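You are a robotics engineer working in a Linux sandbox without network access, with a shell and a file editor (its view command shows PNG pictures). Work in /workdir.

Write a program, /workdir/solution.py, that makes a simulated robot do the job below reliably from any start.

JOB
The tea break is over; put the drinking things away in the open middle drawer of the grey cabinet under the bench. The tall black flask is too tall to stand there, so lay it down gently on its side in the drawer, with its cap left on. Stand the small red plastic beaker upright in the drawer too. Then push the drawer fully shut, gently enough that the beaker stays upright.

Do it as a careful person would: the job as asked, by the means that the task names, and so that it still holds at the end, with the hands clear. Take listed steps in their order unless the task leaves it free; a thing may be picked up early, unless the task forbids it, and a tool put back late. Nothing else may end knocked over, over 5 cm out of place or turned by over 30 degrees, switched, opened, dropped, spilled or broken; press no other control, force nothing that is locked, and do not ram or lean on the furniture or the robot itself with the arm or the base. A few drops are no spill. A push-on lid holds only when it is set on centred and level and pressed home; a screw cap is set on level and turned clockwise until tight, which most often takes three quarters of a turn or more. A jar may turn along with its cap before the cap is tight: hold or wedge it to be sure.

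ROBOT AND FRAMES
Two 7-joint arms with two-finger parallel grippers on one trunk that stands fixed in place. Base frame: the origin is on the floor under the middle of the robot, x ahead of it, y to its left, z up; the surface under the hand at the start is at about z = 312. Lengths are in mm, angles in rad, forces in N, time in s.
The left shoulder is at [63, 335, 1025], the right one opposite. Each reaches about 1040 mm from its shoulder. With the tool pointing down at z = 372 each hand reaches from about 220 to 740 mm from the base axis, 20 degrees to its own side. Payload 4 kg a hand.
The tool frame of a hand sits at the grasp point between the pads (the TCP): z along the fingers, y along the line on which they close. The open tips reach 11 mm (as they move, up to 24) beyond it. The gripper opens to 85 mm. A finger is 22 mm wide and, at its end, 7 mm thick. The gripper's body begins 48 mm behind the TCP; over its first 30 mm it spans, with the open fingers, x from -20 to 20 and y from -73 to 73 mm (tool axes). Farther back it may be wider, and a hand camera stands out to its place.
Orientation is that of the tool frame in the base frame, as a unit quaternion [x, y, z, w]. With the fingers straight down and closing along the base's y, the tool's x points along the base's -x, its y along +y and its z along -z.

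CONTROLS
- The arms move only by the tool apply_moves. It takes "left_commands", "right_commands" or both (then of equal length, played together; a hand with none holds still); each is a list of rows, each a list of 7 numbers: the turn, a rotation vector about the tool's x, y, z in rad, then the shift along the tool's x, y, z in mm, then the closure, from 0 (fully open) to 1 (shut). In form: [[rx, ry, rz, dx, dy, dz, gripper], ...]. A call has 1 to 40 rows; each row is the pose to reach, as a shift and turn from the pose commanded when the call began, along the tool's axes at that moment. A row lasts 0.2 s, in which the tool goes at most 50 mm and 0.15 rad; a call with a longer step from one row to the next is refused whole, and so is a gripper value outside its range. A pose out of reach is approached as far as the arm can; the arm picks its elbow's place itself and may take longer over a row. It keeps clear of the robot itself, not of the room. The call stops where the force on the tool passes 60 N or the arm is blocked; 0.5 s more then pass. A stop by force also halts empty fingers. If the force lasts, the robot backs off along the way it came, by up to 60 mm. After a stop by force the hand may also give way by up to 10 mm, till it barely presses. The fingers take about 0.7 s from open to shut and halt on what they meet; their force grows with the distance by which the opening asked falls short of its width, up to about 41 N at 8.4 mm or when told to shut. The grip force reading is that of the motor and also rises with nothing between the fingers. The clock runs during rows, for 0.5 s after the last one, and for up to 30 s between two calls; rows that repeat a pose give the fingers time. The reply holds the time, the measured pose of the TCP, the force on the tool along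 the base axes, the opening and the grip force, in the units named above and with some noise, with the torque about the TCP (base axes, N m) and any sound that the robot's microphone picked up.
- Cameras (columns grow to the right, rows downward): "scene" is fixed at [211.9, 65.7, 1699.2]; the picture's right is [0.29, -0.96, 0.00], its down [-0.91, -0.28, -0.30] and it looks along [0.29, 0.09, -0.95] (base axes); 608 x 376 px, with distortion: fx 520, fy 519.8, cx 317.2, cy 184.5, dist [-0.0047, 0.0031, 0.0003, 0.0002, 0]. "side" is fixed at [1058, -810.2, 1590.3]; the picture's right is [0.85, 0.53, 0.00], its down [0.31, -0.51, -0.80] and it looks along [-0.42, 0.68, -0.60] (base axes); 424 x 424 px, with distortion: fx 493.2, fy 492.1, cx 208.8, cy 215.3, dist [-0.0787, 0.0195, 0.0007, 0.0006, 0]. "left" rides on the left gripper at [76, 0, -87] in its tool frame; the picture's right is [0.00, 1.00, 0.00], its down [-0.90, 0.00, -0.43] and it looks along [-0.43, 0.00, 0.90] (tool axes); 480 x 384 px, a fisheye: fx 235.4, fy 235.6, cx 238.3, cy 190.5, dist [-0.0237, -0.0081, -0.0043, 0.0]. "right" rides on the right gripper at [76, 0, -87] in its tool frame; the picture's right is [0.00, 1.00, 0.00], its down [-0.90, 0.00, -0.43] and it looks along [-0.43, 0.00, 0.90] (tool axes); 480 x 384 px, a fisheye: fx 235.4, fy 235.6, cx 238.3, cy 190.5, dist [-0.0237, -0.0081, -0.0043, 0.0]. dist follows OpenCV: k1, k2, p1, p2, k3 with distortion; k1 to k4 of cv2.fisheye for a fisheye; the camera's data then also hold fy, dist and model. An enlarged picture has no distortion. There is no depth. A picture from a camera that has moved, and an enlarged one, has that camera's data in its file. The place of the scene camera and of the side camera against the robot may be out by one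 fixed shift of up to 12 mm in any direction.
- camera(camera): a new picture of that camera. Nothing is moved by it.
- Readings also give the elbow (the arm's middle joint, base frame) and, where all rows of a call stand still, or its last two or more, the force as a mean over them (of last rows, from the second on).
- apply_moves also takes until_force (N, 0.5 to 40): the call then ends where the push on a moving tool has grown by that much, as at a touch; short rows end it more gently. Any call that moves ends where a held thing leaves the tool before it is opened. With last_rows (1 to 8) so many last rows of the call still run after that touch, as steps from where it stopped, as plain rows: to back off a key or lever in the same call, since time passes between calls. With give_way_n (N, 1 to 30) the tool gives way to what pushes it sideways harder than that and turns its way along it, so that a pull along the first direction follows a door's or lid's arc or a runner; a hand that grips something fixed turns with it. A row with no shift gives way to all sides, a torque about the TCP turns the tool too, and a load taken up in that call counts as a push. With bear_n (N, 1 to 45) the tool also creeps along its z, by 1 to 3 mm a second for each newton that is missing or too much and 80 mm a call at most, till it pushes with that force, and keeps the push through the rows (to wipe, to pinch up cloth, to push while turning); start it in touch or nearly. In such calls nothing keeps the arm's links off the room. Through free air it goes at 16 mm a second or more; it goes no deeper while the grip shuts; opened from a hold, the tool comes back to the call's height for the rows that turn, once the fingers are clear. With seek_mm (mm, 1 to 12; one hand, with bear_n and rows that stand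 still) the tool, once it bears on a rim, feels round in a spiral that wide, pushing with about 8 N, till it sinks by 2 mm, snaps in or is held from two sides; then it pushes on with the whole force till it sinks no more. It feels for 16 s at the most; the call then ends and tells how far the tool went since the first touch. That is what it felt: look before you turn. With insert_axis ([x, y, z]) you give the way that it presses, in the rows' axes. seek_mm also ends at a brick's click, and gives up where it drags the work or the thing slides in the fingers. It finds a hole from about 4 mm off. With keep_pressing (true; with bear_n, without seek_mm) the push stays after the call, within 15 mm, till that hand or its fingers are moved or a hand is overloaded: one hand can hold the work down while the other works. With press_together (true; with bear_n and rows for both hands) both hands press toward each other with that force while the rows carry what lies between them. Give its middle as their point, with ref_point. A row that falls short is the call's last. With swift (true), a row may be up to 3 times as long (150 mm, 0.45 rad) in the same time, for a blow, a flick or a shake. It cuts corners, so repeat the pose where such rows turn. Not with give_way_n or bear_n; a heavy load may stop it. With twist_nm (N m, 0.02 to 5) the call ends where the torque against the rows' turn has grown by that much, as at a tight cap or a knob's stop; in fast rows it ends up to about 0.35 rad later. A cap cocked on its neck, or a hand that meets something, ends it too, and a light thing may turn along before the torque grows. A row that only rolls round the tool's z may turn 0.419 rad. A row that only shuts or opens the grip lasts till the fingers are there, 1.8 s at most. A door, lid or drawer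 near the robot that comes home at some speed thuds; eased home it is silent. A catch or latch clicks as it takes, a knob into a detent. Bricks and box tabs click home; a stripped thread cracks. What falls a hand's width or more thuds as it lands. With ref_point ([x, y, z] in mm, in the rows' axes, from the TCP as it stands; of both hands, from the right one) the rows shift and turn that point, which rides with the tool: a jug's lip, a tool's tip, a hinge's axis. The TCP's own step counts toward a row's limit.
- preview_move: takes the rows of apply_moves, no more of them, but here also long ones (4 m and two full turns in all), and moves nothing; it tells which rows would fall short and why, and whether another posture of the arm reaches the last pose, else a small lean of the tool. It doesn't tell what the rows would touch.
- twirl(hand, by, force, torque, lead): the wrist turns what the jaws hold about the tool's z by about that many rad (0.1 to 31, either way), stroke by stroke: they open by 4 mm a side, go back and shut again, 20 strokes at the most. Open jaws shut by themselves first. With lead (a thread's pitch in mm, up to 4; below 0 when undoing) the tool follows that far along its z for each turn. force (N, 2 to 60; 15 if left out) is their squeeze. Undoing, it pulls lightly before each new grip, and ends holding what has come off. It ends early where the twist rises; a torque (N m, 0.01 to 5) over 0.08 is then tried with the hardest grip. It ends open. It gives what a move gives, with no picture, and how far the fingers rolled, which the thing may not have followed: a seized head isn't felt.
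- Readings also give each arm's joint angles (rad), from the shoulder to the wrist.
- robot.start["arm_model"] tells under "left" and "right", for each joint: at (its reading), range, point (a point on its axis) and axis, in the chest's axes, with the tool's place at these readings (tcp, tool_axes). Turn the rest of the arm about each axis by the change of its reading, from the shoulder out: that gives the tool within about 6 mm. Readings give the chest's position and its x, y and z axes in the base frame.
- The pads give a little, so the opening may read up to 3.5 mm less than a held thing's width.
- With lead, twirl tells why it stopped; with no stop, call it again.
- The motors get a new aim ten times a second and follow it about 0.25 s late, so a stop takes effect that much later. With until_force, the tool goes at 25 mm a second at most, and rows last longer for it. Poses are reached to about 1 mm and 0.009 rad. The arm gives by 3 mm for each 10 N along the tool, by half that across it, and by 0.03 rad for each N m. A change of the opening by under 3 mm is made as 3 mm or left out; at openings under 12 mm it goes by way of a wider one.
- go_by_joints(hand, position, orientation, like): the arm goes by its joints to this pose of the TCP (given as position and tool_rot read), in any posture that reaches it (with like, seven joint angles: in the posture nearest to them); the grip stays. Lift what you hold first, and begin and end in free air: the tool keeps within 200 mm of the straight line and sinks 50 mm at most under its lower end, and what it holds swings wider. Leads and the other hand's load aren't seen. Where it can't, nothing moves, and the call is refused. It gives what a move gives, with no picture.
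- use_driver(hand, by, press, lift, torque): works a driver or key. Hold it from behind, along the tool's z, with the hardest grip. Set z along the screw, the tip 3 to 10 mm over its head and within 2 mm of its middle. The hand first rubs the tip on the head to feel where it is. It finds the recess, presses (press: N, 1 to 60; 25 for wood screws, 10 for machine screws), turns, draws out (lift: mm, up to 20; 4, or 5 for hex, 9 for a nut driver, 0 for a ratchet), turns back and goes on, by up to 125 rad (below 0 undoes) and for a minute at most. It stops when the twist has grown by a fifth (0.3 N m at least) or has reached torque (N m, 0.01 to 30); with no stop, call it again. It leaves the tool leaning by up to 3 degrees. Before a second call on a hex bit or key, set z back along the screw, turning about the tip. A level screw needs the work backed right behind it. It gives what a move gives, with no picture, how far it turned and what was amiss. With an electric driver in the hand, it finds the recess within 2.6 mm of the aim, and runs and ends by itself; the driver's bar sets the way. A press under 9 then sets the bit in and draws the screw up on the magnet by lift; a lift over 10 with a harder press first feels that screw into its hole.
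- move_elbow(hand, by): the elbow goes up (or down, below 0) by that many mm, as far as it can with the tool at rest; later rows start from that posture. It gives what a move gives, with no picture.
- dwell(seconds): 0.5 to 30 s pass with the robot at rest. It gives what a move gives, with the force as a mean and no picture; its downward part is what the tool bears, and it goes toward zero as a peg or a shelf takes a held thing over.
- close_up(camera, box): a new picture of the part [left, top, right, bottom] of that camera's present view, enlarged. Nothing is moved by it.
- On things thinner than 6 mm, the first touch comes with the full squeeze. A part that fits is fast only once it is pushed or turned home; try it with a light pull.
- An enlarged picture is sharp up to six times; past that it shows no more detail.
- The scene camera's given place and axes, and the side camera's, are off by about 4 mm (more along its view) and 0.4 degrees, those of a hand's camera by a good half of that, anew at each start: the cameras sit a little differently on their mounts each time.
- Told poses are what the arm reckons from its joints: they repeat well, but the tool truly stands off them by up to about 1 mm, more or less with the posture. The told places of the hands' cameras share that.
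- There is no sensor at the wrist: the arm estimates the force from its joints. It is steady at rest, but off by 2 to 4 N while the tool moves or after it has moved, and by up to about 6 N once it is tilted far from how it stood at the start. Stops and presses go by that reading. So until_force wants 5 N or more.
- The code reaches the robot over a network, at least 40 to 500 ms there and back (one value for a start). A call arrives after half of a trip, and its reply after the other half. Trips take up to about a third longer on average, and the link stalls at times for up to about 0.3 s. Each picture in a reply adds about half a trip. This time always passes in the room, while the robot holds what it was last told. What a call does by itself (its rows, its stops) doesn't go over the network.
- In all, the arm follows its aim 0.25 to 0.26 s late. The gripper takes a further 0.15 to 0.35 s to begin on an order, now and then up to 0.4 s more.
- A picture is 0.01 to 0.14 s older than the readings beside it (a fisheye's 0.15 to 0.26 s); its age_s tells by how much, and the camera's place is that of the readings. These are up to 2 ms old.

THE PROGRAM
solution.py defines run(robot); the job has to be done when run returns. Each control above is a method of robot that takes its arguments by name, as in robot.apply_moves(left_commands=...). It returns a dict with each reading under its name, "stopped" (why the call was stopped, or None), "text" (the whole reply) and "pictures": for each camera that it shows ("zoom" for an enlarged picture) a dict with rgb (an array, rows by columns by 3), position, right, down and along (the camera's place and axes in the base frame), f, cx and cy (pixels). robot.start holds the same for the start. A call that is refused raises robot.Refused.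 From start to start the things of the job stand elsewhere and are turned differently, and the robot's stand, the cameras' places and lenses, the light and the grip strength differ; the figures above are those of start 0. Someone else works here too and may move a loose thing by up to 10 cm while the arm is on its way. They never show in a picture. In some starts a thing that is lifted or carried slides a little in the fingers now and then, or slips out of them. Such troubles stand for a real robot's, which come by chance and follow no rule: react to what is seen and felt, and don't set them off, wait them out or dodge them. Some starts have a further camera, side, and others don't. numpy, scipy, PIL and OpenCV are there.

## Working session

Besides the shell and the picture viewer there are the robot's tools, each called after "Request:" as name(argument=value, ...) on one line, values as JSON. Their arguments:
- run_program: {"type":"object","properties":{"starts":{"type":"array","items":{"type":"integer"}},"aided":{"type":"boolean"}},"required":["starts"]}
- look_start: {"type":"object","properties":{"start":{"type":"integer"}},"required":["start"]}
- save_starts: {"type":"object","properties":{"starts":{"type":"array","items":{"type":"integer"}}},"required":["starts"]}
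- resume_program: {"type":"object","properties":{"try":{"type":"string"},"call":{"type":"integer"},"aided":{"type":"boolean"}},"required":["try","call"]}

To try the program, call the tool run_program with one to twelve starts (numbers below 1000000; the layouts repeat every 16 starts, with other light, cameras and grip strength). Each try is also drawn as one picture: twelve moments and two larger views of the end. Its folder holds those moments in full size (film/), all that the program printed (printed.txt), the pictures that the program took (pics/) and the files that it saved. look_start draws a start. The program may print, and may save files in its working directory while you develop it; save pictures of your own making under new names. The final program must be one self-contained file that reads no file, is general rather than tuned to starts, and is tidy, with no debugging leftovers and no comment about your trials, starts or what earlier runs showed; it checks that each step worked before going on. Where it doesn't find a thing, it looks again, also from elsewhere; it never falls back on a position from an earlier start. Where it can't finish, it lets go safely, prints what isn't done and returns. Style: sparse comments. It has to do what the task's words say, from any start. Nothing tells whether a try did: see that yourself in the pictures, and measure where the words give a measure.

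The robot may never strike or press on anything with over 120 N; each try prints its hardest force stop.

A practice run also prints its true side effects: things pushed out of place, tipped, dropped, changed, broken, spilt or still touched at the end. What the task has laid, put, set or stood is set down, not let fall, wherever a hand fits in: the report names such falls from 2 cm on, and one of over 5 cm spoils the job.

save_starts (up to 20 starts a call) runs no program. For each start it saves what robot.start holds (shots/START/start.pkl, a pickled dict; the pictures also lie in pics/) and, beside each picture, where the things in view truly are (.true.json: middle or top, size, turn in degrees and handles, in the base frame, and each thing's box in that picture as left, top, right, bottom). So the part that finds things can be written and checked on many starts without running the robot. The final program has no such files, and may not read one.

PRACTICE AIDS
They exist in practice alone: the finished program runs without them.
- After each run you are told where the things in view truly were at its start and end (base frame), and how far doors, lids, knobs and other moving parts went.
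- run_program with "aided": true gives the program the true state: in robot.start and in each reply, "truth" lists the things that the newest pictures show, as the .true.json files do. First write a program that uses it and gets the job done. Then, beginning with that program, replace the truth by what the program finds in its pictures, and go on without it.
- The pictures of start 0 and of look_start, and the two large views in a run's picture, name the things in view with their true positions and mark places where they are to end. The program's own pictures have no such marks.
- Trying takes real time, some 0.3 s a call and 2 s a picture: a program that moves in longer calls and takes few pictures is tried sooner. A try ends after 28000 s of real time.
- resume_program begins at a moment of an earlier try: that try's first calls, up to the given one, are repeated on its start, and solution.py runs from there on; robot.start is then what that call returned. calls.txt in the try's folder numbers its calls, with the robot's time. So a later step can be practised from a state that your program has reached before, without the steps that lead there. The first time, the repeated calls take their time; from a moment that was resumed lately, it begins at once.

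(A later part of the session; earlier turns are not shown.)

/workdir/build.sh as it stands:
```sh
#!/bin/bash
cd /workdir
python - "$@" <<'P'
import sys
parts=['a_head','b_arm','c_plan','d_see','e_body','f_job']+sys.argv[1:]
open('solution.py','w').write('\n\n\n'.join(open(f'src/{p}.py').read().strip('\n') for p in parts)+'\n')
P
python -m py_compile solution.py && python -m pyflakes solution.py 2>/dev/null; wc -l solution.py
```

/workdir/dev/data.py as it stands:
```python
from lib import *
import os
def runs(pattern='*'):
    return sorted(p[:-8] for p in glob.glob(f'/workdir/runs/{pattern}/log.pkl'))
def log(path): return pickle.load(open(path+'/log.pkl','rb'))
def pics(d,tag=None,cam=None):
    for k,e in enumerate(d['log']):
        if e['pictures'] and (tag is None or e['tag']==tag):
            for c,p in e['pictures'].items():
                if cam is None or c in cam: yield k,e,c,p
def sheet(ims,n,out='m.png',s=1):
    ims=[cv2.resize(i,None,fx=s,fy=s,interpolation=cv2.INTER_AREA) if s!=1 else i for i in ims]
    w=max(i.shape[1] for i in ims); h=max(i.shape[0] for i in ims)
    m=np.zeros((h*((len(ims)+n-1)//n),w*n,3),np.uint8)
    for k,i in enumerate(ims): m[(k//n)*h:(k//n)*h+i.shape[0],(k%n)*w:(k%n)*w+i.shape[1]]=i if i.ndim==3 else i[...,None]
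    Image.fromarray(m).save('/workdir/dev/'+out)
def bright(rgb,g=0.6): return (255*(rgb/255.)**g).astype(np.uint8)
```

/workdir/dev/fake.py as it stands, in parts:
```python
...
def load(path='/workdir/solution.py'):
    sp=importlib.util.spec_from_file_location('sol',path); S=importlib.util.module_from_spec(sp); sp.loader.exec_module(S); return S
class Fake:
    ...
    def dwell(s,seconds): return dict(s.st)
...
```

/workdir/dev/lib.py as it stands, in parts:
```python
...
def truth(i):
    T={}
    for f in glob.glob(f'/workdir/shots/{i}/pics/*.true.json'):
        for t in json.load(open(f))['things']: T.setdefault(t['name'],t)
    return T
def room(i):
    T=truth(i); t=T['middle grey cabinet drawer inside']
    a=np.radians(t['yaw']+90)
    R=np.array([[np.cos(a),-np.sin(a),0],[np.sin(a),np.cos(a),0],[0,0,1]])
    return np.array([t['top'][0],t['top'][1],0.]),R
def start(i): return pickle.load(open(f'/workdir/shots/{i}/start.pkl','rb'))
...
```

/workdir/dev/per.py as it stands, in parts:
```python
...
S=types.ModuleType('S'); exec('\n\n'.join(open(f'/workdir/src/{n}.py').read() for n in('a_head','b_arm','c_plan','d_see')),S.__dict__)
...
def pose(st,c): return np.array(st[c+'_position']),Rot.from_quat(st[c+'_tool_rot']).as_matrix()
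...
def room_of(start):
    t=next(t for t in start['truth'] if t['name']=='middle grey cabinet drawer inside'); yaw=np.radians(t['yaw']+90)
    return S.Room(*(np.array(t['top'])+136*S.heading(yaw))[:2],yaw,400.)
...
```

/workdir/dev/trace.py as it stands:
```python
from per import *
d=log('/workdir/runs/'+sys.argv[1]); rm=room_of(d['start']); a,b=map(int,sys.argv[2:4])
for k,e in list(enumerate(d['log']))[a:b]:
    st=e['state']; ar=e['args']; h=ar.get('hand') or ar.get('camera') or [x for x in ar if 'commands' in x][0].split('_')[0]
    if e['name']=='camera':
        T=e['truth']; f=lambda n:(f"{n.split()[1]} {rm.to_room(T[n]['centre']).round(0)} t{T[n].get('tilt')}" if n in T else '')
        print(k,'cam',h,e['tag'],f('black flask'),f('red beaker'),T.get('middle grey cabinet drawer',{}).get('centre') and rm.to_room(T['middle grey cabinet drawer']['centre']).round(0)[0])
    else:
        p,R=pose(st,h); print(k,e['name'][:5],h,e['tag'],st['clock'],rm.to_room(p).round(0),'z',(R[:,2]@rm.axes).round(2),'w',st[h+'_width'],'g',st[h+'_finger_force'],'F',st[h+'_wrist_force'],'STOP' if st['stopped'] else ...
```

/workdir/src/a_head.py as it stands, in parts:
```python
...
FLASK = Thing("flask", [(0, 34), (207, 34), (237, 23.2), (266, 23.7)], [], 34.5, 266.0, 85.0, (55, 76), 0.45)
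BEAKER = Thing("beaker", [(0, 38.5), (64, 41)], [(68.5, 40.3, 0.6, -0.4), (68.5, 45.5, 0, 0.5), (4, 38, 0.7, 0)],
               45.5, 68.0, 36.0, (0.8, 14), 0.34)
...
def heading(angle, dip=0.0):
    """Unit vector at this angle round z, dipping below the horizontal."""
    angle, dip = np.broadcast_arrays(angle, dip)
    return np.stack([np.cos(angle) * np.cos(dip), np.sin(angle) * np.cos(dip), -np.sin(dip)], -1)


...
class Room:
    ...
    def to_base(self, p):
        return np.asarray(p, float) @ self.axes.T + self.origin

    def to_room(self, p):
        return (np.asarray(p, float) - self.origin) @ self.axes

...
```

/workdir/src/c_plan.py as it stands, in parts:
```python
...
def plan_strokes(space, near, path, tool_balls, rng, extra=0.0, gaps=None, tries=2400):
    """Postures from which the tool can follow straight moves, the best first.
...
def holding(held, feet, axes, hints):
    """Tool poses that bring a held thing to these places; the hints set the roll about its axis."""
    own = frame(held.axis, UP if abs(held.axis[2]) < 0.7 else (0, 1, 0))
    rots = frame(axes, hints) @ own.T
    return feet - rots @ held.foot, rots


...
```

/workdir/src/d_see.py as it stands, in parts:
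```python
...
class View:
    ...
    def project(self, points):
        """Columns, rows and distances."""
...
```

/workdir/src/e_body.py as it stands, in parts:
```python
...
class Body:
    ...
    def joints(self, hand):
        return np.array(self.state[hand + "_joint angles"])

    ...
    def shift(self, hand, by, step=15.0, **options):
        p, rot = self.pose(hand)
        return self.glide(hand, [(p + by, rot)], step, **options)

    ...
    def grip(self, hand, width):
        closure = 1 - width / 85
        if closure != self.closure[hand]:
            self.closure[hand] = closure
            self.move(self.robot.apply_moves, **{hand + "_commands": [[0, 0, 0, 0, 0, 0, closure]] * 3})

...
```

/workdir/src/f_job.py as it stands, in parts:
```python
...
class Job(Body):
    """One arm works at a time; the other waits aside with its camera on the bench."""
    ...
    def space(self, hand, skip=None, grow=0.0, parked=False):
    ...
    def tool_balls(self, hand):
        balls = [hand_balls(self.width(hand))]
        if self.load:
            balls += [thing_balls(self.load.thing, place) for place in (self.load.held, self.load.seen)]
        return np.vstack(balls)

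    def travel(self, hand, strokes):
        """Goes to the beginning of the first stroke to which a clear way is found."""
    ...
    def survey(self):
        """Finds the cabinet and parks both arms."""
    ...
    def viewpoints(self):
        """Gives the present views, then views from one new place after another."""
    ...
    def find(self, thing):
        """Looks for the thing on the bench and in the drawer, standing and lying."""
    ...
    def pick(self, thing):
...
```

```bash
cd /workdir; python - <<'E'
import sys; sys.path.insert(0,'dev')
from per import *
for r in runs('014*'):
    d=log(r); n=sum('go_by_joints' in e['tag'] and 'put' in e['tag'] for e in d['log']); m=sum(e['name']=='apply_moves' and e['tag'].endswith('put/travel') for e in d['log'])
    rm=room_of(d['start']); P=[]
    for e in d['log']:
        if e['name']=='apply_moves' and e['tag'].endswith('put/travel'):
            h=[x for x in e['args'] if 'commands' in x][0].split('_')[0]; P.append(tuple(rm.to_room(pose(e['state'],h)[0]).round(-1).astype(int)))
    print(r[-7:],'legs',m,'elbow fixes',n,P)
E
grep check_hold runs/014_start47/notes.txt | cut -c1-100 | head -24
cat > src/y_topple.py <<'E'
open_inject = '''
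def topple(job, code):
    """dev: lets the beaker fall over"""
    drawer, angle = code % 2, np.radians((90, 140)[code // 2 % 2])
    job.pick(BEAKER)
    hand, held = job.load.hand, job.load.held
    n = 1500
    axes = heading(job.rng.uniform(0, 6.28) + job.rng.uniform(-0.8, 0.8, n) * (1 + 3 * (angle > 2)), angle - np.pi / 2)
    spots = job.room.to_base(job.rng.uniform(*(((-280, -30, 470), (-160, 100, 620)) if drawer else ((100, 100, 860), (200, 350, 930))), (n, 3)))
    ps, rots = holding(held, spots - 34 * axes, axes, heading(job.rng.uniform(0, 6.28, n), 0.3))
    strokes = plan_strokes(job.space(hand, BEAKER), job.joints(hand), [(ps, rots)], job.tool_balls(hand), job.rng, ps[:, 2] / 30)
    job.travel(hand, strokes)
    job.load = None
    job.grip(hand, 60)
    job.shift(hand, -job.pose(hand)[1][:, 2] * 70, 25)
    job.robot.dwell(seconds=3)

def _run(robot):
    job = Job(robot)
    job.survey()
    job.find(BEAKER)
    job.find(FLASK)
    code = int(robot.start['right_position'][0] * 10) % 4
    topple(job, code)
    for k, views in enumerate(job.viewpoints()):
        t = robot.truth['red beaker']
        for camera, view in zip(job.cameras, views):
            u, v, distance = view.project(np.array(t['centre'], float))
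            r = 75 * view.picture['f'] / distance
            h, w = view.layers.shape[:2]
            if r < u < w - r and r < v < h - r:
                robot.close_up(camera=camera, box=[int(u - r), int(v - r), int(u + r), int(v + r)])
    print(code, t['tilt'], job.room.to_room(t['centre']))
'''
E
./build.sh z_log y_topple
```

```text
start46 legs 1 elbow fixes 0 [(60, 270, 1030)]
start47 legs 12 elbow fixes 3 [(50, 200, 1030), (-70, -50, 1050), (-150, -40, 940), (-230, -50, 830), (-320, -10, 730), (-290, 10, 660), (-250, 70, 600), (-30, 50, 890), (-160, 70, 890), (-150, 80, 840), (-200, 0, 720), (-190, -70, 630)]
start48 legs 13 elbow fixes 7 [(30, 250, 1020), (40, 180, 1070), (-40, 60, 930), (-240, -40, 820), (-240, -30, 830), (-240, 10, 810), (-250, 0, 750), (-270, 50, 630), (-190, 70, 600), (-140, -10, 910), (-190, 10, 810), (-230, -10, 720), (-260, -50, 630)]
start49 legs 13 elbow fixes 7 [(-30, 40, 1010), (-90, 50, 950), (-190, 30, 880), (-180, -10, 830), (-230, 20, 790), (-260, -10, 730), (-280, -20, 690), (-190, -70, 600), (40, 90, 910), (-120, 70, 920), (-210, 10, 810), (-210, 50, 710), (-200, 70, 630)]
start50 legs 14 elbow fixes 6 [(40, 60, 1040), (-110, -20, 940), (-140, 10, 860), (-210, 30, 780), (-250, -40, 690), (-230, -80, 680), (-230, -100, 650), (-240, -100, 620), (-240, -60, 600), (-90, 70, 930), (-150, 70, 830), (-170, 40, 780), (-180, 20, 750), (-200, 80, 630)]
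start51 legs 1 elbow fixes 0 [(60, 90, 1020)]
47 put/travel/check_hold/check_hold flask [0, 1] fit 0.33 err [18. 16. 50.] tilt 26/26 t 0.1
47 put/travel/check_hold/check_hold flask [0, 1] fit 0.49 err [-1.  6.  4.] tilt 25/26 t 0.1
55 put/travel/check_hold/check_hold flask [0, 1] fit 0.39 err [ 6.  7. -1.] tilt 37/38 t 0.1
55 put/travel/check_hold/check_hold flask [0, 1] fit 0.38 err [4. 4. 3.] tilt 38/38 t 0.1
59 put/travel/check_hold/check_hold flask [0, 0] fit 0.39 err [4. 2. 1.] tilt 53/53 t 0.1
59 put/travel/check_hold/check_hold flask [0, 0] fit 0.36 err [ 4. -0.  4.] tilt 56/53 t 0.1
64 put/travel/check_hold/check_hold flask [0, 0] fit 0.37 err [ 2.  1. -1.] tilt 69/65 t 0.1
64 put/travel/check_hold/check_hold flask [0, 1] fit 0.18 err [ 43. -17.  23.] tilt 43/65 t 0.1
68 put/travel/check_hold/check_hold flask [0, 0] fit 0.38 err [ 2.  1. -2.] tilt 79/73 t 0.1
68 put/travel/check_hold/check_hold flask [0, 0] fit 0.40 err [ 4.  1. -2.] tilt 72/73 t 0.1
72 put/travel/check_hold/check_hold flask [0, 0] fit 0.53 err [4. 0. 2.] tilt 87/85 t 0.1
72 put/travel/check_hold/check_hold flask [0, 0] fit 0.62 err [ 2. -2. -1.] tilt 84/85 t 0.1
77 put/travel/check_hold/check_hold flask [0, 0] fit 0.66 err [ 0. -3. -2.] tilt 85/86 t 0.1
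77 put/travel/check_hold/check_hold flask [0, 0] fit 0.65 err [ 1. -3. -1.] tilt 85/86 t 0.1
1302 solution.py
```

Request:
run_program(starts=[52,54,55,56,57,58,60,62], aided=true)

```text
start 52: the program ran to its end; ended at 163 s after 94 calls; force stops 0; side effects: red beaker was dropped, not set down; red beaker was let fall 6 cm into its place; picture: runs/015_start52/film.png
truly, at the start (base frame, mm): black flask middle [544.0, 248.0, 911.0], turned 6.0 degrees; middle grey cabinet drawer inside top [603.0, -61.0, 312.0], turned -45.0 degrees; red beaker middle [681.0, 213.0, 814.0], turned -132.0 degrees; middle grey cabinet drawer middle [558.0, -107.0, 348.0], slid to 400.0 (shut 0.0, open 455.0); flask cap middle [544.0, 248.0, 1035.0], turned 6.0 degrees
truly, at the end (base frame, mm): black flask middle [544.0, 248.0, 911.0], turned 6.0 degrees; middle grey cabinet drawer inside top [603.0, -61.0, 312.0], turned -45.0 degrees; red beaker middle [651.0, 335.0, 814.0], turned 60.0 degrees; middle grey cabinet drawer middle [558.0, -107.0, 348.0], slid to 400.0 (shut 0.0, open 455.0); flask cap middle [544.0, 248.0, 1035.0], turned 6.0 degrees
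truly, parts that move: middle grey cabinet drawer slides from 0 (shut) to 455 (open) mm: 400 at the start, 400 to 400 on the way, 400 at the end; top grey cabinet drawer slides from 0 (shut) to 455 (open) mm: 0 at the start, 0 to 0 on the way, 0 at the end
0 0 [176.  243.9 814. ]

start 54: the program ran to its end; ended at 188 s after 100 calls; force stops 0; side effects: none; picture: runs/015_start54/film.png
truly, at the start (base frame, mm): black flask middle [455.0, 372.0, 911.0], turned -143.0 degrees; middle grey cabinet drawer inside top [639.0, -26.0, 312.0], turned -45.0 degrees; red beaker middle [693.0, 314.0, 814.0], turned 121.0 degrees; middle grey cabinet drawer middle [593.0, -72.0, 348.0], slid to 400.0 (shut 0.0, open 455.0); flask cap middle [455.0, 372.0, 1035.0], turned -143.0 degrees
truly, at the end (base frame, mm): black flask middle [455.0, 372.0, 911.0], turned -143.0 degrees; middle grey cabinet drawer inside top [639.0, -26.0, 312.0], turned -45.0 degrees; red beaker middle [748.0, 264.0, 814.0], turned 112.0 degrees; middle grey cabinet drawer middle [593.0, -72.0, 348.0], slid to 400.0 (shut 0.0, open 455.0); flask cap middle [455.0, 372.0, 1035.0], turned -143.0 degrees; ribbed case lid middle [555.0, 723.0, 869.0], turned 45.0 degrees; card case middle [555.0, 723.0, 866.0], turned 45.0 degrees; ribbed case lid middle [656.0, 671.0, 844.0], turned 63.0 degrees; ribbed case lid middle [553.0, 725.0, 844.0], turned 49.0 degrees; card case middle [656.0, 671.0, 841.0], turned 63.0 degrees; card case middle [553.0, 725.0, 841.0], turned 49.0 degrees; ribbed case lid middle [656.0, 674.0, 819.0], turned 59.0 degrees; ribbed case lid middle [557.0, 726.0, 819.0], turned 45.0 degrees; card case middle [656.0, 674.0, 816.0], turned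 59.0 degrees; card case middle [557.0, 726.0, 816.0], turned 45.0 degrees; ribbed case lid middle [657.0, 675.0, 794.0], turned 63.0 degrees
truly, parts that move: middle grey cabinet drawer slides from 0 (shut) to 455 (open) mm: 400 at the start, 400 to 400 on the way, 400 at the end; top grey cabinet drawer slides from 0 (shut) to 455 (open) mm: 0 at the start, 0 to 0 on the way, 0 at the end
0 0 [145.7 128.1 814. ]

start 55: the program crashed; ended at 67 s after 26 calls; force stops 0; side effects: red beaker is still touched; picture: runs/015_start55/film.png
truly, at the start (base frame, mm): black flask middle [455.0, 336.0, 911.0], turned 167.0 degrees; middle grey cabinet drawer inside top [639.0, -97.0, 312.0], turned -45.0 degrees; red beaker middle [725.0, 210.0, 814.0], turned 142.0 degrees; middle grey cabinet drawer middle [593.0, -142.0, 348.0], slid to 400.0 (shut 0.0, open 455.0); flask cap middle [455.0, 336.0, 1035.0], turned 167.0 degrees
truly, at the end (base frame, mm): black flask middle [455.0, 336.0, 911.0], turned 167.0 degrees; middle grey cabinet drawer inside top [639.0, -97.0, 312.0], turned -45.0 degrees; red beaker middle [726.0, 212.0, 863.0], turned 145.0 degrees; middle grey cabinet drawer middle [593.0, -142.0, 348.0], slid to 400.0 (shut 0.0, open 455.0); ribbed case lid middle [867.0, 366.0, 806.0], turned 54.0 degrees; ribbed case lid middle [780.0, 468.0, 791.0], turned -48.0 degrees; flask cap middle [455.0, 336.0, 1035.0], turned 167.0 degrees; case base middle [965.0, 396.0, 791.0], turned -24.0 degrees; case base middle [1012.0, 251.0, 791.0], turned -6.0 degrees; ribbed case lid middle [985.0, 398.0, 813.0], turned -86.0 degrees; ribbed case lid middle [940.0, 496.0, 843.0], turned 69.0 degrees; ribbed case lid middle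 [656.0, 600.0, 844.0], turned 63.0 degrees; case base middle [842.0, 560.0, 791.0], turned -53.0 degrees; ribbed case lid middle [656.0, 604.0, 819.0], turned 59.0 degrees; ribbed case lid middle [657.0, 604.0, 794.0], turned 63.0 degrees; ribbed case lid middle [1005.0, -7.0, 831.0], turned 47.0 degrees
truly, parts that move: middle grey cabinet drawer slides from 0 (shut) to 455 (open) mm: 400 at the start, 400 to 400 on the way, 400 at the end
Traceback (most recent call last):
  File "solution.py", line 1263, in run
    _run(R)
    ~~~~^^^
  File "<string>", line 24, in _run
  File "<string>", line 12, in topple
  File "solution.py", line 930, in travel
    raise Setback("no clear way was found")
<run_path>.Setback: no clear way was found

start 56: the program crashed; ended at 90 s after 35 calls; force stops 0; side effects: red beaker tipped; picture: runs/015_start56/film.png
truly, at the start (base frame, mm): black flask middle [499.0, 270.0, 911.0], turned 30.0 degrees; middle grey cabinet drawer inside top [674.0, -132.0, 312.0], turned -45.0 degrees; red beaker middle [735.0, 106.0, 814.0], turned -15.0 degrees; middle grey cabinet drawer middle [629.0, -177.0, 348.0], slid to 400.0 (shut 0.0, open 455.0); flask cap middle [499.0, 270.0, 1035.0], turned 30.0 degrees
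truly, at the end (base frame, mm): black flask middle [499.0, 270.0, 911.0], turned 30.0 degrees; middle grey cabinet drawer inside top [674.0, -132.0, 312.0], turned -45.0 degrees; red beaker middle [759.0, 108.0, 822.0], turned -3.0 degrees; middle grey cabinet drawer middle [629.0, -177.0, 348.0], slid to 400.0 (shut 0.0, open 455.0); ribbed case lid middle [902.0, 331.0, 806.0], turned 54.0 degrees; ribbed case lid middle [816.0, 433.0, 791.0], turned -48.0 degrees; flask cap middle [499.0, 270.0, 1035.0], turned 30.0 degrees; case base middle [1001.0, 360.0, 791.0], turned -24.0 degrees; ribbed case lid middle [1021.0, 363.0, 813.0], turned -86.0 degrees; ribbed case lid middle [976.0, 461.0, 843.0], turned 69.0 degrees; ribbed case lid middle [691.0, 565.0, 844.0], turned 63.0 degrees; case base middle [877.0, 524.0, 791.0], turned -53.0 degrees; ribbed case lid middle [692.0, 569.0, 819.0], turned 59.0 degrees; case base middle [1047.0, 216.0, 791.0], turned -6.0 degrees; ribbed case lid middle [692.0, 569.0, 794.0], turned 63.0 degrees; case base middle [978.0, 514.0, 870.0], turned 24.0 degrees
truly, parts that move: middle grey cabinet drawer slides from 0 (shut) to 455 (open) mm: 400 at the start, 400 to 400 on the way, 400 at the end; top grey cabinet drawer slides from 0 (shut) to 455 (open) mm: 0 at the start, 0 to 0 on the way, 0 at the end
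  34 travel 90.0 stopped in row 15 (left hand): the held thing left the tool; the commanded pose is now the measured one None
Traceback (most recent call last):
  File "solution.py", line 1263, in run
    _run(R)
    ~~~~^^^
  File "<string>", line 24, in _run
  File "<string>", line 12, in topple
  File "solution.py", line 925, in travel
    for _ in self.follow(hand, route):
             ~~~~~~~~~~~^^^^^^^^^^^^^
  File "solution.py", line 837, in follow
    stopped = self.glide(hand, zip(ps, rots), 14)
  File "solution.py", line 810, in glide
    stopped = self.move(self.robot.apply_moves, **{hand + "_commands": commands}, **options)
  File "solution.py", line 795, in move
    raise Setback("it slipped out of the fingers")
<run_path>.Setback: it slipped out of the fingers

start 57: the program crashed; ended at 69 s after 28 calls; force stops 0; side effects: red beaker is still touched; picture: runs/015_start57/film.png
truly, at the start (base frame, mm): black flask middle [441.0, 393.0, 911.0], turned -118.0 degrees; middle grey cabinet drawer inside top [603.0, -61.0, 312.0], turned -45.0 degrees; red beaker middle [695.0, 224.0, 814.0], turned -78.0 degrees; middle grey cabinet drawer middle [558.0, -107.0, 348.0], slid to 400.0 (shut 0.0, open 455.0); flask cap middle [441.0, 393.0, 1035.0], turned -118.0 degrees
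truly, at the end (base frame, mm): black flask middle [441.0, 393.0, 911.0], turned -118.0 degrees; middle grey cabinet drawer inside top [603.0, -61.0, 312.0], turned -45.0 degrees; red beaker middle [695.0, 225.0, 863.0], turned -78.0 degrees; middle grey cabinet drawer middle [558.0, -107.0, 348.0], slid to 400.0 (shut 0.0, open 455.0); ribbed case lid middle [831.0, 401.0, 806.0], turned 54.0 degrees; ribbed case lid middle [745.0, 504.0, 791.0], turned -48.0 degrees; flask cap middle [441.0, 393.0, 1035.0], turned -118.0 degrees; case base middle [976.0, 287.0, 791.0], turned -6.0 degrees; case base middle [930.0, 431.0, 791.0], turned -24.0 degrees; ribbed case lid middle [950.0, 433.0, 813.0], turned -86.0 degrees; ribbed case lid middle [905.0, 532.0, 843.0], turned 69.0 degrees; case base middle [807.0, 595.0, 791.0], turned -53.0 degrees; ribbed case lid middle [969.0, 28.0, 831.0], turned 47.0 degrees; card case middle [969.0, 28.0, 828.0], turned 47.0 degrees; ribbed case lid middle [969.0, 29.0, 806.0], turned 45.0 degrees; ribbed case lid middle [620.0, 636.0, 844.0], turned 63.0 degrees
truly, parts that move: middle grey cabinet drawer slides from 0 (shut) to 455 (open) mm: 400 at the start, 400 to 400 on the way, 400 at the end
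Traceback (most recent call last):
  File "solution.py", line 1263, in run
    _run(R)
    ~~~~^^^
  File "<string>", line 24, in _run
  File "<string>", line 12, in topple
  File "solution.py", line 930, in travel
    raise Setback("no clear way was found")
<run_path>.Setback: no clear way was found

start 58: the program ran to its end; ended at 153 s after 98 calls; force stops 0; side effects: none; picture: runs/015_start58/film.png
truly, at the start (base frame, mm): black flask middle [499.0, 252.0, 911.0], turned -12.0 degrees; middle grey cabinet drawer inside top [639.0, -97.0, 312.0], turned -45.0 degrees; red beaker middle [664.0, 378.0, 814.0], turned 92.0 degrees; middle grey cabinet drawer middle [593.0, -142.0, 348.0], slid to 400.0 (shut 0.0, open 455.0); flask cap middle [499.0, 252.0, 1035.0], turned -12.0 degrees
truly, at the end (base frame, mm): black flask middle [499.0, 252.0, 911.0], turned -12.0 degrees; middle grey cabinet drawer inside top [639.0, -97.0, 312.0], turned -45.0 degrees; red beaker middle [773.0, 200.0, 814.0], turned 18.0 degrees; middle grey cabinet drawer middle [593.0, -142.0, 348.0], slid to 400.0 (shut 0.0, open 455.0); flask cap middle [499.0, 252.0, 1035.0], turned -12.0 degrees
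truly, parts that move: middle grey cabinet drawer slides from 0 (shut) to 455 (open) mm: 400 at the start, 400 to 400 on the way, 400 at the end; top grey cabinet drawer slides from 0 (shut) to 455 (open) mm: 0 at the start, 0 to 0 on the way, 0 at the end
0 0 [171.  115.8 814. ]

start 60: the program crashed; ended at 91 s after 38 calls; force stops 0; side effects: red beaker is still touched; picture: runs/015_start60/film.png
truly, at the start (base frame, mm): black flask middle [486.0, 350.0, 911.0], turned 82.0 degrees; middle grey cabinet drawer inside top [639.0, -97.0, 312.0], turned -45.0 degrees; red beaker middle [621.0, 199.0, 814.0], turned 54.0 degrees; middle grey cabinet drawer middle [593.0, -142.0, 348.0], slid to 400.0 (shut 0.0, open 455.0); flask cap middle [486.0, 349.0, 1035.0], turned 82.0 degrees
truly, at the end (base frame, mm): black flask middle [486.0, 350.0, 911.0], turned 82.0 degrees; middle grey cabinet drawer inside top [639.0, -97.0, 312.0], turned -45.0 degrees; red beaker middle [622.0, 201.0, 863.0], turned 55.0 degrees; middle grey cabinet drawer middle [593.0, -142.0, 348.0], slid to 400.0 (shut 0.0, open 455.0); flask cap middle [486.0, 349.0, 1035.0], turned 82.0 degrees; ribbed case lid middle [867.0, 366.0, 806.0], turned 54.0 degrees; ribbed case lid middle [780.0, 468.0, 791.0], turned -48.0 degrees; ribbed case lid middle [656.0, 600.0, 844.0], turned 63.0 degrees; card case middle [656.0, 600.0, 841.0], turned 63.0 degrees; ribbed case lid middle [656.0, 604.0, 819.0], turned 59.0 degrees; ribbed case lid middle [657.0, 604.0, 794.0], turned 63.0 degrees; card case middle [657.0, 604.0, 791.0], turned 63.0 degrees; case base middle [965.0, 396.0, 791.0], turned -24.0 degrees; case base middle [842.0, 560.0, 791.0],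 turned -53.0 degrees; case base middle [1012.0, 251.0, 791.0], turned -6.0 degrees; ribbed case lid middle [985.0, 398.0, 813.0], turned -86.0 degrees
truly, parts that move: middle grey cabinet drawer slides from 0 (shut) to 455 (open) mm: 400 at the start, 400 to 400 on the way, 400 at the end
Traceback (most recent call last):
  File "solution.py", line 1263, in run
    _run(R)
    ~~~~^^^
  File "<string>", line 24, in _run
  File "<string>", line 12, in topple
  File "solution.py", line 930, in travel
    raise Setback("no clear way was found")
<run_path>.Setback: no clear way was found

start 62: the program crashed; ended at 76 s after 27 calls; force stops 0; side effects: red beaker is still touched; picture: runs/015_start62/film.png
truly, at the start (base frame, mm): black flask middle [377.0, 367.0, 911.0], turned 148.0 degrees; middle grey cabinet drawer inside top [568.0, -26.0, 312.0], turned -45.0 degrees; red beaker middle [717.0, 293.0, 814.0], turned 62.0 degrees; middle grey cabinet drawer middle [522.0, -72.0, 348.0], slid to 400.0 (shut 0.0, open 455.0); flask cap middle [377.0, 367.0, 1035.0], turned 148.0 degrees
truly, at the end (base frame, mm): black flask middle [377.0, 367.0, 911.0], turned 148.0 degrees; middle grey cabinet drawer inside top [568.0, -26.0, 312.0], turned -45.0 degrees; red beaker middle [717.0, 296.0, 863.0], turned 66.0 degrees; middle grey cabinet drawer middle [522.0, -72.0, 348.0], slid to 400.0 (shut 0.0, open 455.0); ribbed case lid middle [796.0, 436.0, 806.0], turned 54.0 degrees; ribbed case lid middle [710.0, 539.0, 791.0], turned -48.0 degrees; case base middle [941.0, 322.0, 791.0], turned -6.0 degrees; case base middle [895.0, 466.0, 791.0], turned -24.0 degrees; ribbed case lid middle [915.0, 468.0, 813.0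], turned -86.0 degrees; ribbed case lid middle [870.0, 567.0, 843.0], turned 69.0 degrees; flask cap middle [377.0, 367.0, 1035.0], turned 148.0 degrees; case base middle [771.0, 630.0, 791.0], turned -53.0 degrees; case base middle [872.0, 620.0, 870.0], turned 24.0 degrees; ribbed case lid middle [934.0, 63.0, 831.0], turned 46.0 degrees; card case middle [934.0, 63.0, 828.0], turned 46.0 degrees; ribbed case lid middle [933.0, 64.0, 806.0], turned 45.0 degrees
truly, parts that move: middle grey cabinet drawer slides from 0 (shut) to 455 (open) mm: 400 at the start, 400 to 400 on the way, 400 at the end
Traceback (most recent call last):
  File "solution.py", line 1263, in run
    _run(R)
    ~~~~^^^
  File "<string>", line 24, in _run
  File "<string>", line 12, in topple
  File "solution.py", line 930, in travel
    raise Setback("no clear way was found")
<run_path>.Setback: no clear way was found
```

```bash
cd /workdir/dev; python trace.py 015_start56 27 40 | cut -c1-170;  python trace.py 015_start58 27 42 | cut -c1-170; python - <<'E'
from per import *
# how the beaker sits in the hand in ordinary carries
for r in runs('01[14]*'):
    d=log(r); row=[]
    for k,e in enumerate(d['log']):
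        if e['name']=='camera' and e['args']['camera']=='scene' and 'red beaker' in e['truth']:
            for h in S.HANDS:
                if 0.8<e['state'][h+'_width']<14:
                    p,R=pose(e['state'],h); t=e['truth']['red beaker']; row.append((((t['centre']-p)@R).round(0).astype(int).tolist(),t['tilt'],e['state'][h+'_width'],e['state'][h+'_finger_force']))
    print(r[-7:],row)
E
```

```text
27 apply left pick 69.3 [ 36. 133. 894.] z [-0.02 -0.26 -0.97] w 6.0 g 39.6 F [-0.1, -0.9, -2.5]  
28 apply left travel 74.6 [-61.  70. 926.] z [-0.22 -0.36 -0.91] w 6.0 g 38.9 F [-0.3, -0.7, -0.8]  
29 go_by left travel/go_by_joints 76.0 [-60.  71. 926.] z [-0.22 -0.35 -0.91] w 6.0 g 39.2 F [1.1, 0.6, 0.8]  
30 apply left travel 79.1 [-168.   23.  974.] z [-0.43 -0.41 -0.8 ] w 6.0 g 39.0 F [-1.3, 0.2, -2.1]  
31 go_by left travel/go_by_joints 80.5 [-168.   23.  972.] z [-0.43 -0.41 -0.8 ] w 6.0 g 39.5 F [-1.6, 1.8, -2.1]  
32 apply left travel 83.1 [-95.  82. 968.] z [-0.23 -0.29 -0.93] w 6.0 g 38.9 F [0.0, 1.0, 0.0]  
33 apply left travel 86.4 [ 61. 138. 942.] z [-0.28 -0.39 -0.87] w 5.6 g 39.6 F [-1.0, -1.0, -1.9]  
34 apply left travel 90.0 [204. 227. 929.] z [-0.24 -0.56 -0.79] w 0.0 g 32.9 F [-1.2, -1.7, -1.2] STOP 
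27 go_by left travel/go_by_joints 73.0 [110. 205. 922.] z [ 0.02 -0.21 -0.98] w 5.3 g 31.2 F [-1.0, 0.4, -0.5]  
28 apply left travel 76.9 [-53.  87. 976.] z [-0.06 -0.42 -0.91] w 5.3 g 31.6 F [-1.0, 2.4, -1.9]  
29 go_by left travel/go_by_joints 78.1 [-52.  86. 978.] z [-0.06 -0.42 -0.91] w 5.3 g 31.1 F [-0.2, -0.2, -3.6]  
30 apply left travel 80.5 [-121.  102.  897.] z [-0.02 -0.25 -0.97] w 5.3 g 31.2 F [1.1, 0.9, 0.7]  
31 go_by left travel/go_by_joints 82.0 [-121.  102.  897.] z [-0.02 -0.24 -0.97] w 5.3 g 31.3 F [-0.8, 2.7, -0.9]  
32 apply left travel 84.5 [-178.   97.  850.] z [ 0.09 -0.21 -0.97] w 5.3 g 31.1 F [-0.5, 1.9, -1.9]  
33 go_by left travel/go_by_joints 86.1 [-178.   97.  850.] z [ 0.08 -0.2  -0.98] w 5.3 g 31.0 F [-0.4, -0.3, 0.1]  
34 apply left travel 88.3 [-242.   64.  833.] z [ 0.14 -0.33 -0.93] w 5.3 g 30.8 F [-2.9, 1.1, -0.5]  
35 go_by left travel/go_by_joints 89.6 [-241.   64.  832.] z [ 0.14 -0.32 -0.94] w 5.3 g 31.2 F [-2.2, 2.2, -1.0]  
36 apply left travel 92.6 [-218.   73.  846.] z [ 0.32 -0.32 -0.89] w 5.3 g 30.9 F [-0.9, -0.9, -1.4]  
37 apply left travel 96.1 [-189.   77.  885.] z [ 0.48 -0.34 -0.81] w 5.3 g 31.4 F [-3.0, 1.0, -3.7]  
38 apply left travel 99.7 [ -9. 125. 858.] z [ 0.87 -0.18 -0.47] w 5.3 g 30.9 F [-3.2, 2.4, -2.5]  
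39 apply left travel 102.7 [ 86. 143. 882.] z [ 0.97 -0.24  0.  ] w 5.3 g 32.1 F [-5.1, 0.3, -2.5]  
40 apply left grip 104.6 [ 86. 143. 882.] z [ 0.97 -0.24  0.  ] w 59.7 g 0.0 F [-5.1, 0.5, -2.1]  
41 apply left  105.8 [ 18. 161. 883.] z [ 0.97 -0.25  0.  ] w 59.7 g 0.0 F [-3.8, 1.1, -2.4]  
start34 [([5, 40, 31], 0, 5.9, 31.0), ([5, 39, 30], 0, 5.9, 31.1)]
start35 [([0, 40, 32], 2, 4.0, 26.2), ([0, 39, 33], 1, 4.0, 26.3)]
start36 [([0, 39, 31], 2, 4.8, 39.3), ([0, 39, 32], 1, 4.1, 39.5)]
start37 [([0, 39, 32], 2, 4.8, 38.2), ([-1, 39, 31], 1, 4.8, 38.8)]
start38 [([-1, 39, 30], 2, 4.8, 38.0), ([0, 40, 30], 2, 4.4, 37.6)]
start39 [([6, 39, 30], 0, 6.0, 31.1), ([5, 40, 30], 2, 5.6, 30.9)]
start40 [([-5, 40, 30], 0, 6.0, 37.5), ([-4, 40, 30], 0, 6.0, 37.2)]
start41 [([0, -39, 32], 2, 5.7, 36.0)]
start42 [([0, 40, 31], 2, 5.2, 29.6), ([0, 39, 35], 2, 4.4, 27.9)]
start43 [([-4, -39, 30], 1, 5.6, 32.4), ([-2, -39, 30], 7, 4.8, 31.9), ([-2, -39, 31], 7, 4.8, 31.8)]
start44 [([0, 39, 31], 1, 3.8, 38.2), ([0, 39, 31], 1, 3.8, 38.1)]
start45 [([-1, 39, 31], 2, 4.8, 39.8), ([0, 39, 31], 1, 4.3, 39.3)]
start46 []
start47 [([1, 40, 31], 2, 4.9, 33.8), ([1, 40, 30], 2, 4.9, 33.6)]
start48 [([5, -39, 30], 0, 6.1, 27.2), ([3, -39, 32], 3, 6.1, 27.8)]
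start49 [([1, 39, 31], 2, 4.4, 34.6), ([-1, 38, 38], 1, 4.0, 34.0)]
start50 [([-5, 39, 30], 1, 6.0, 36.3), ([-5, 39, 31], 3, 5.6, 35.6)]
start51 []
```

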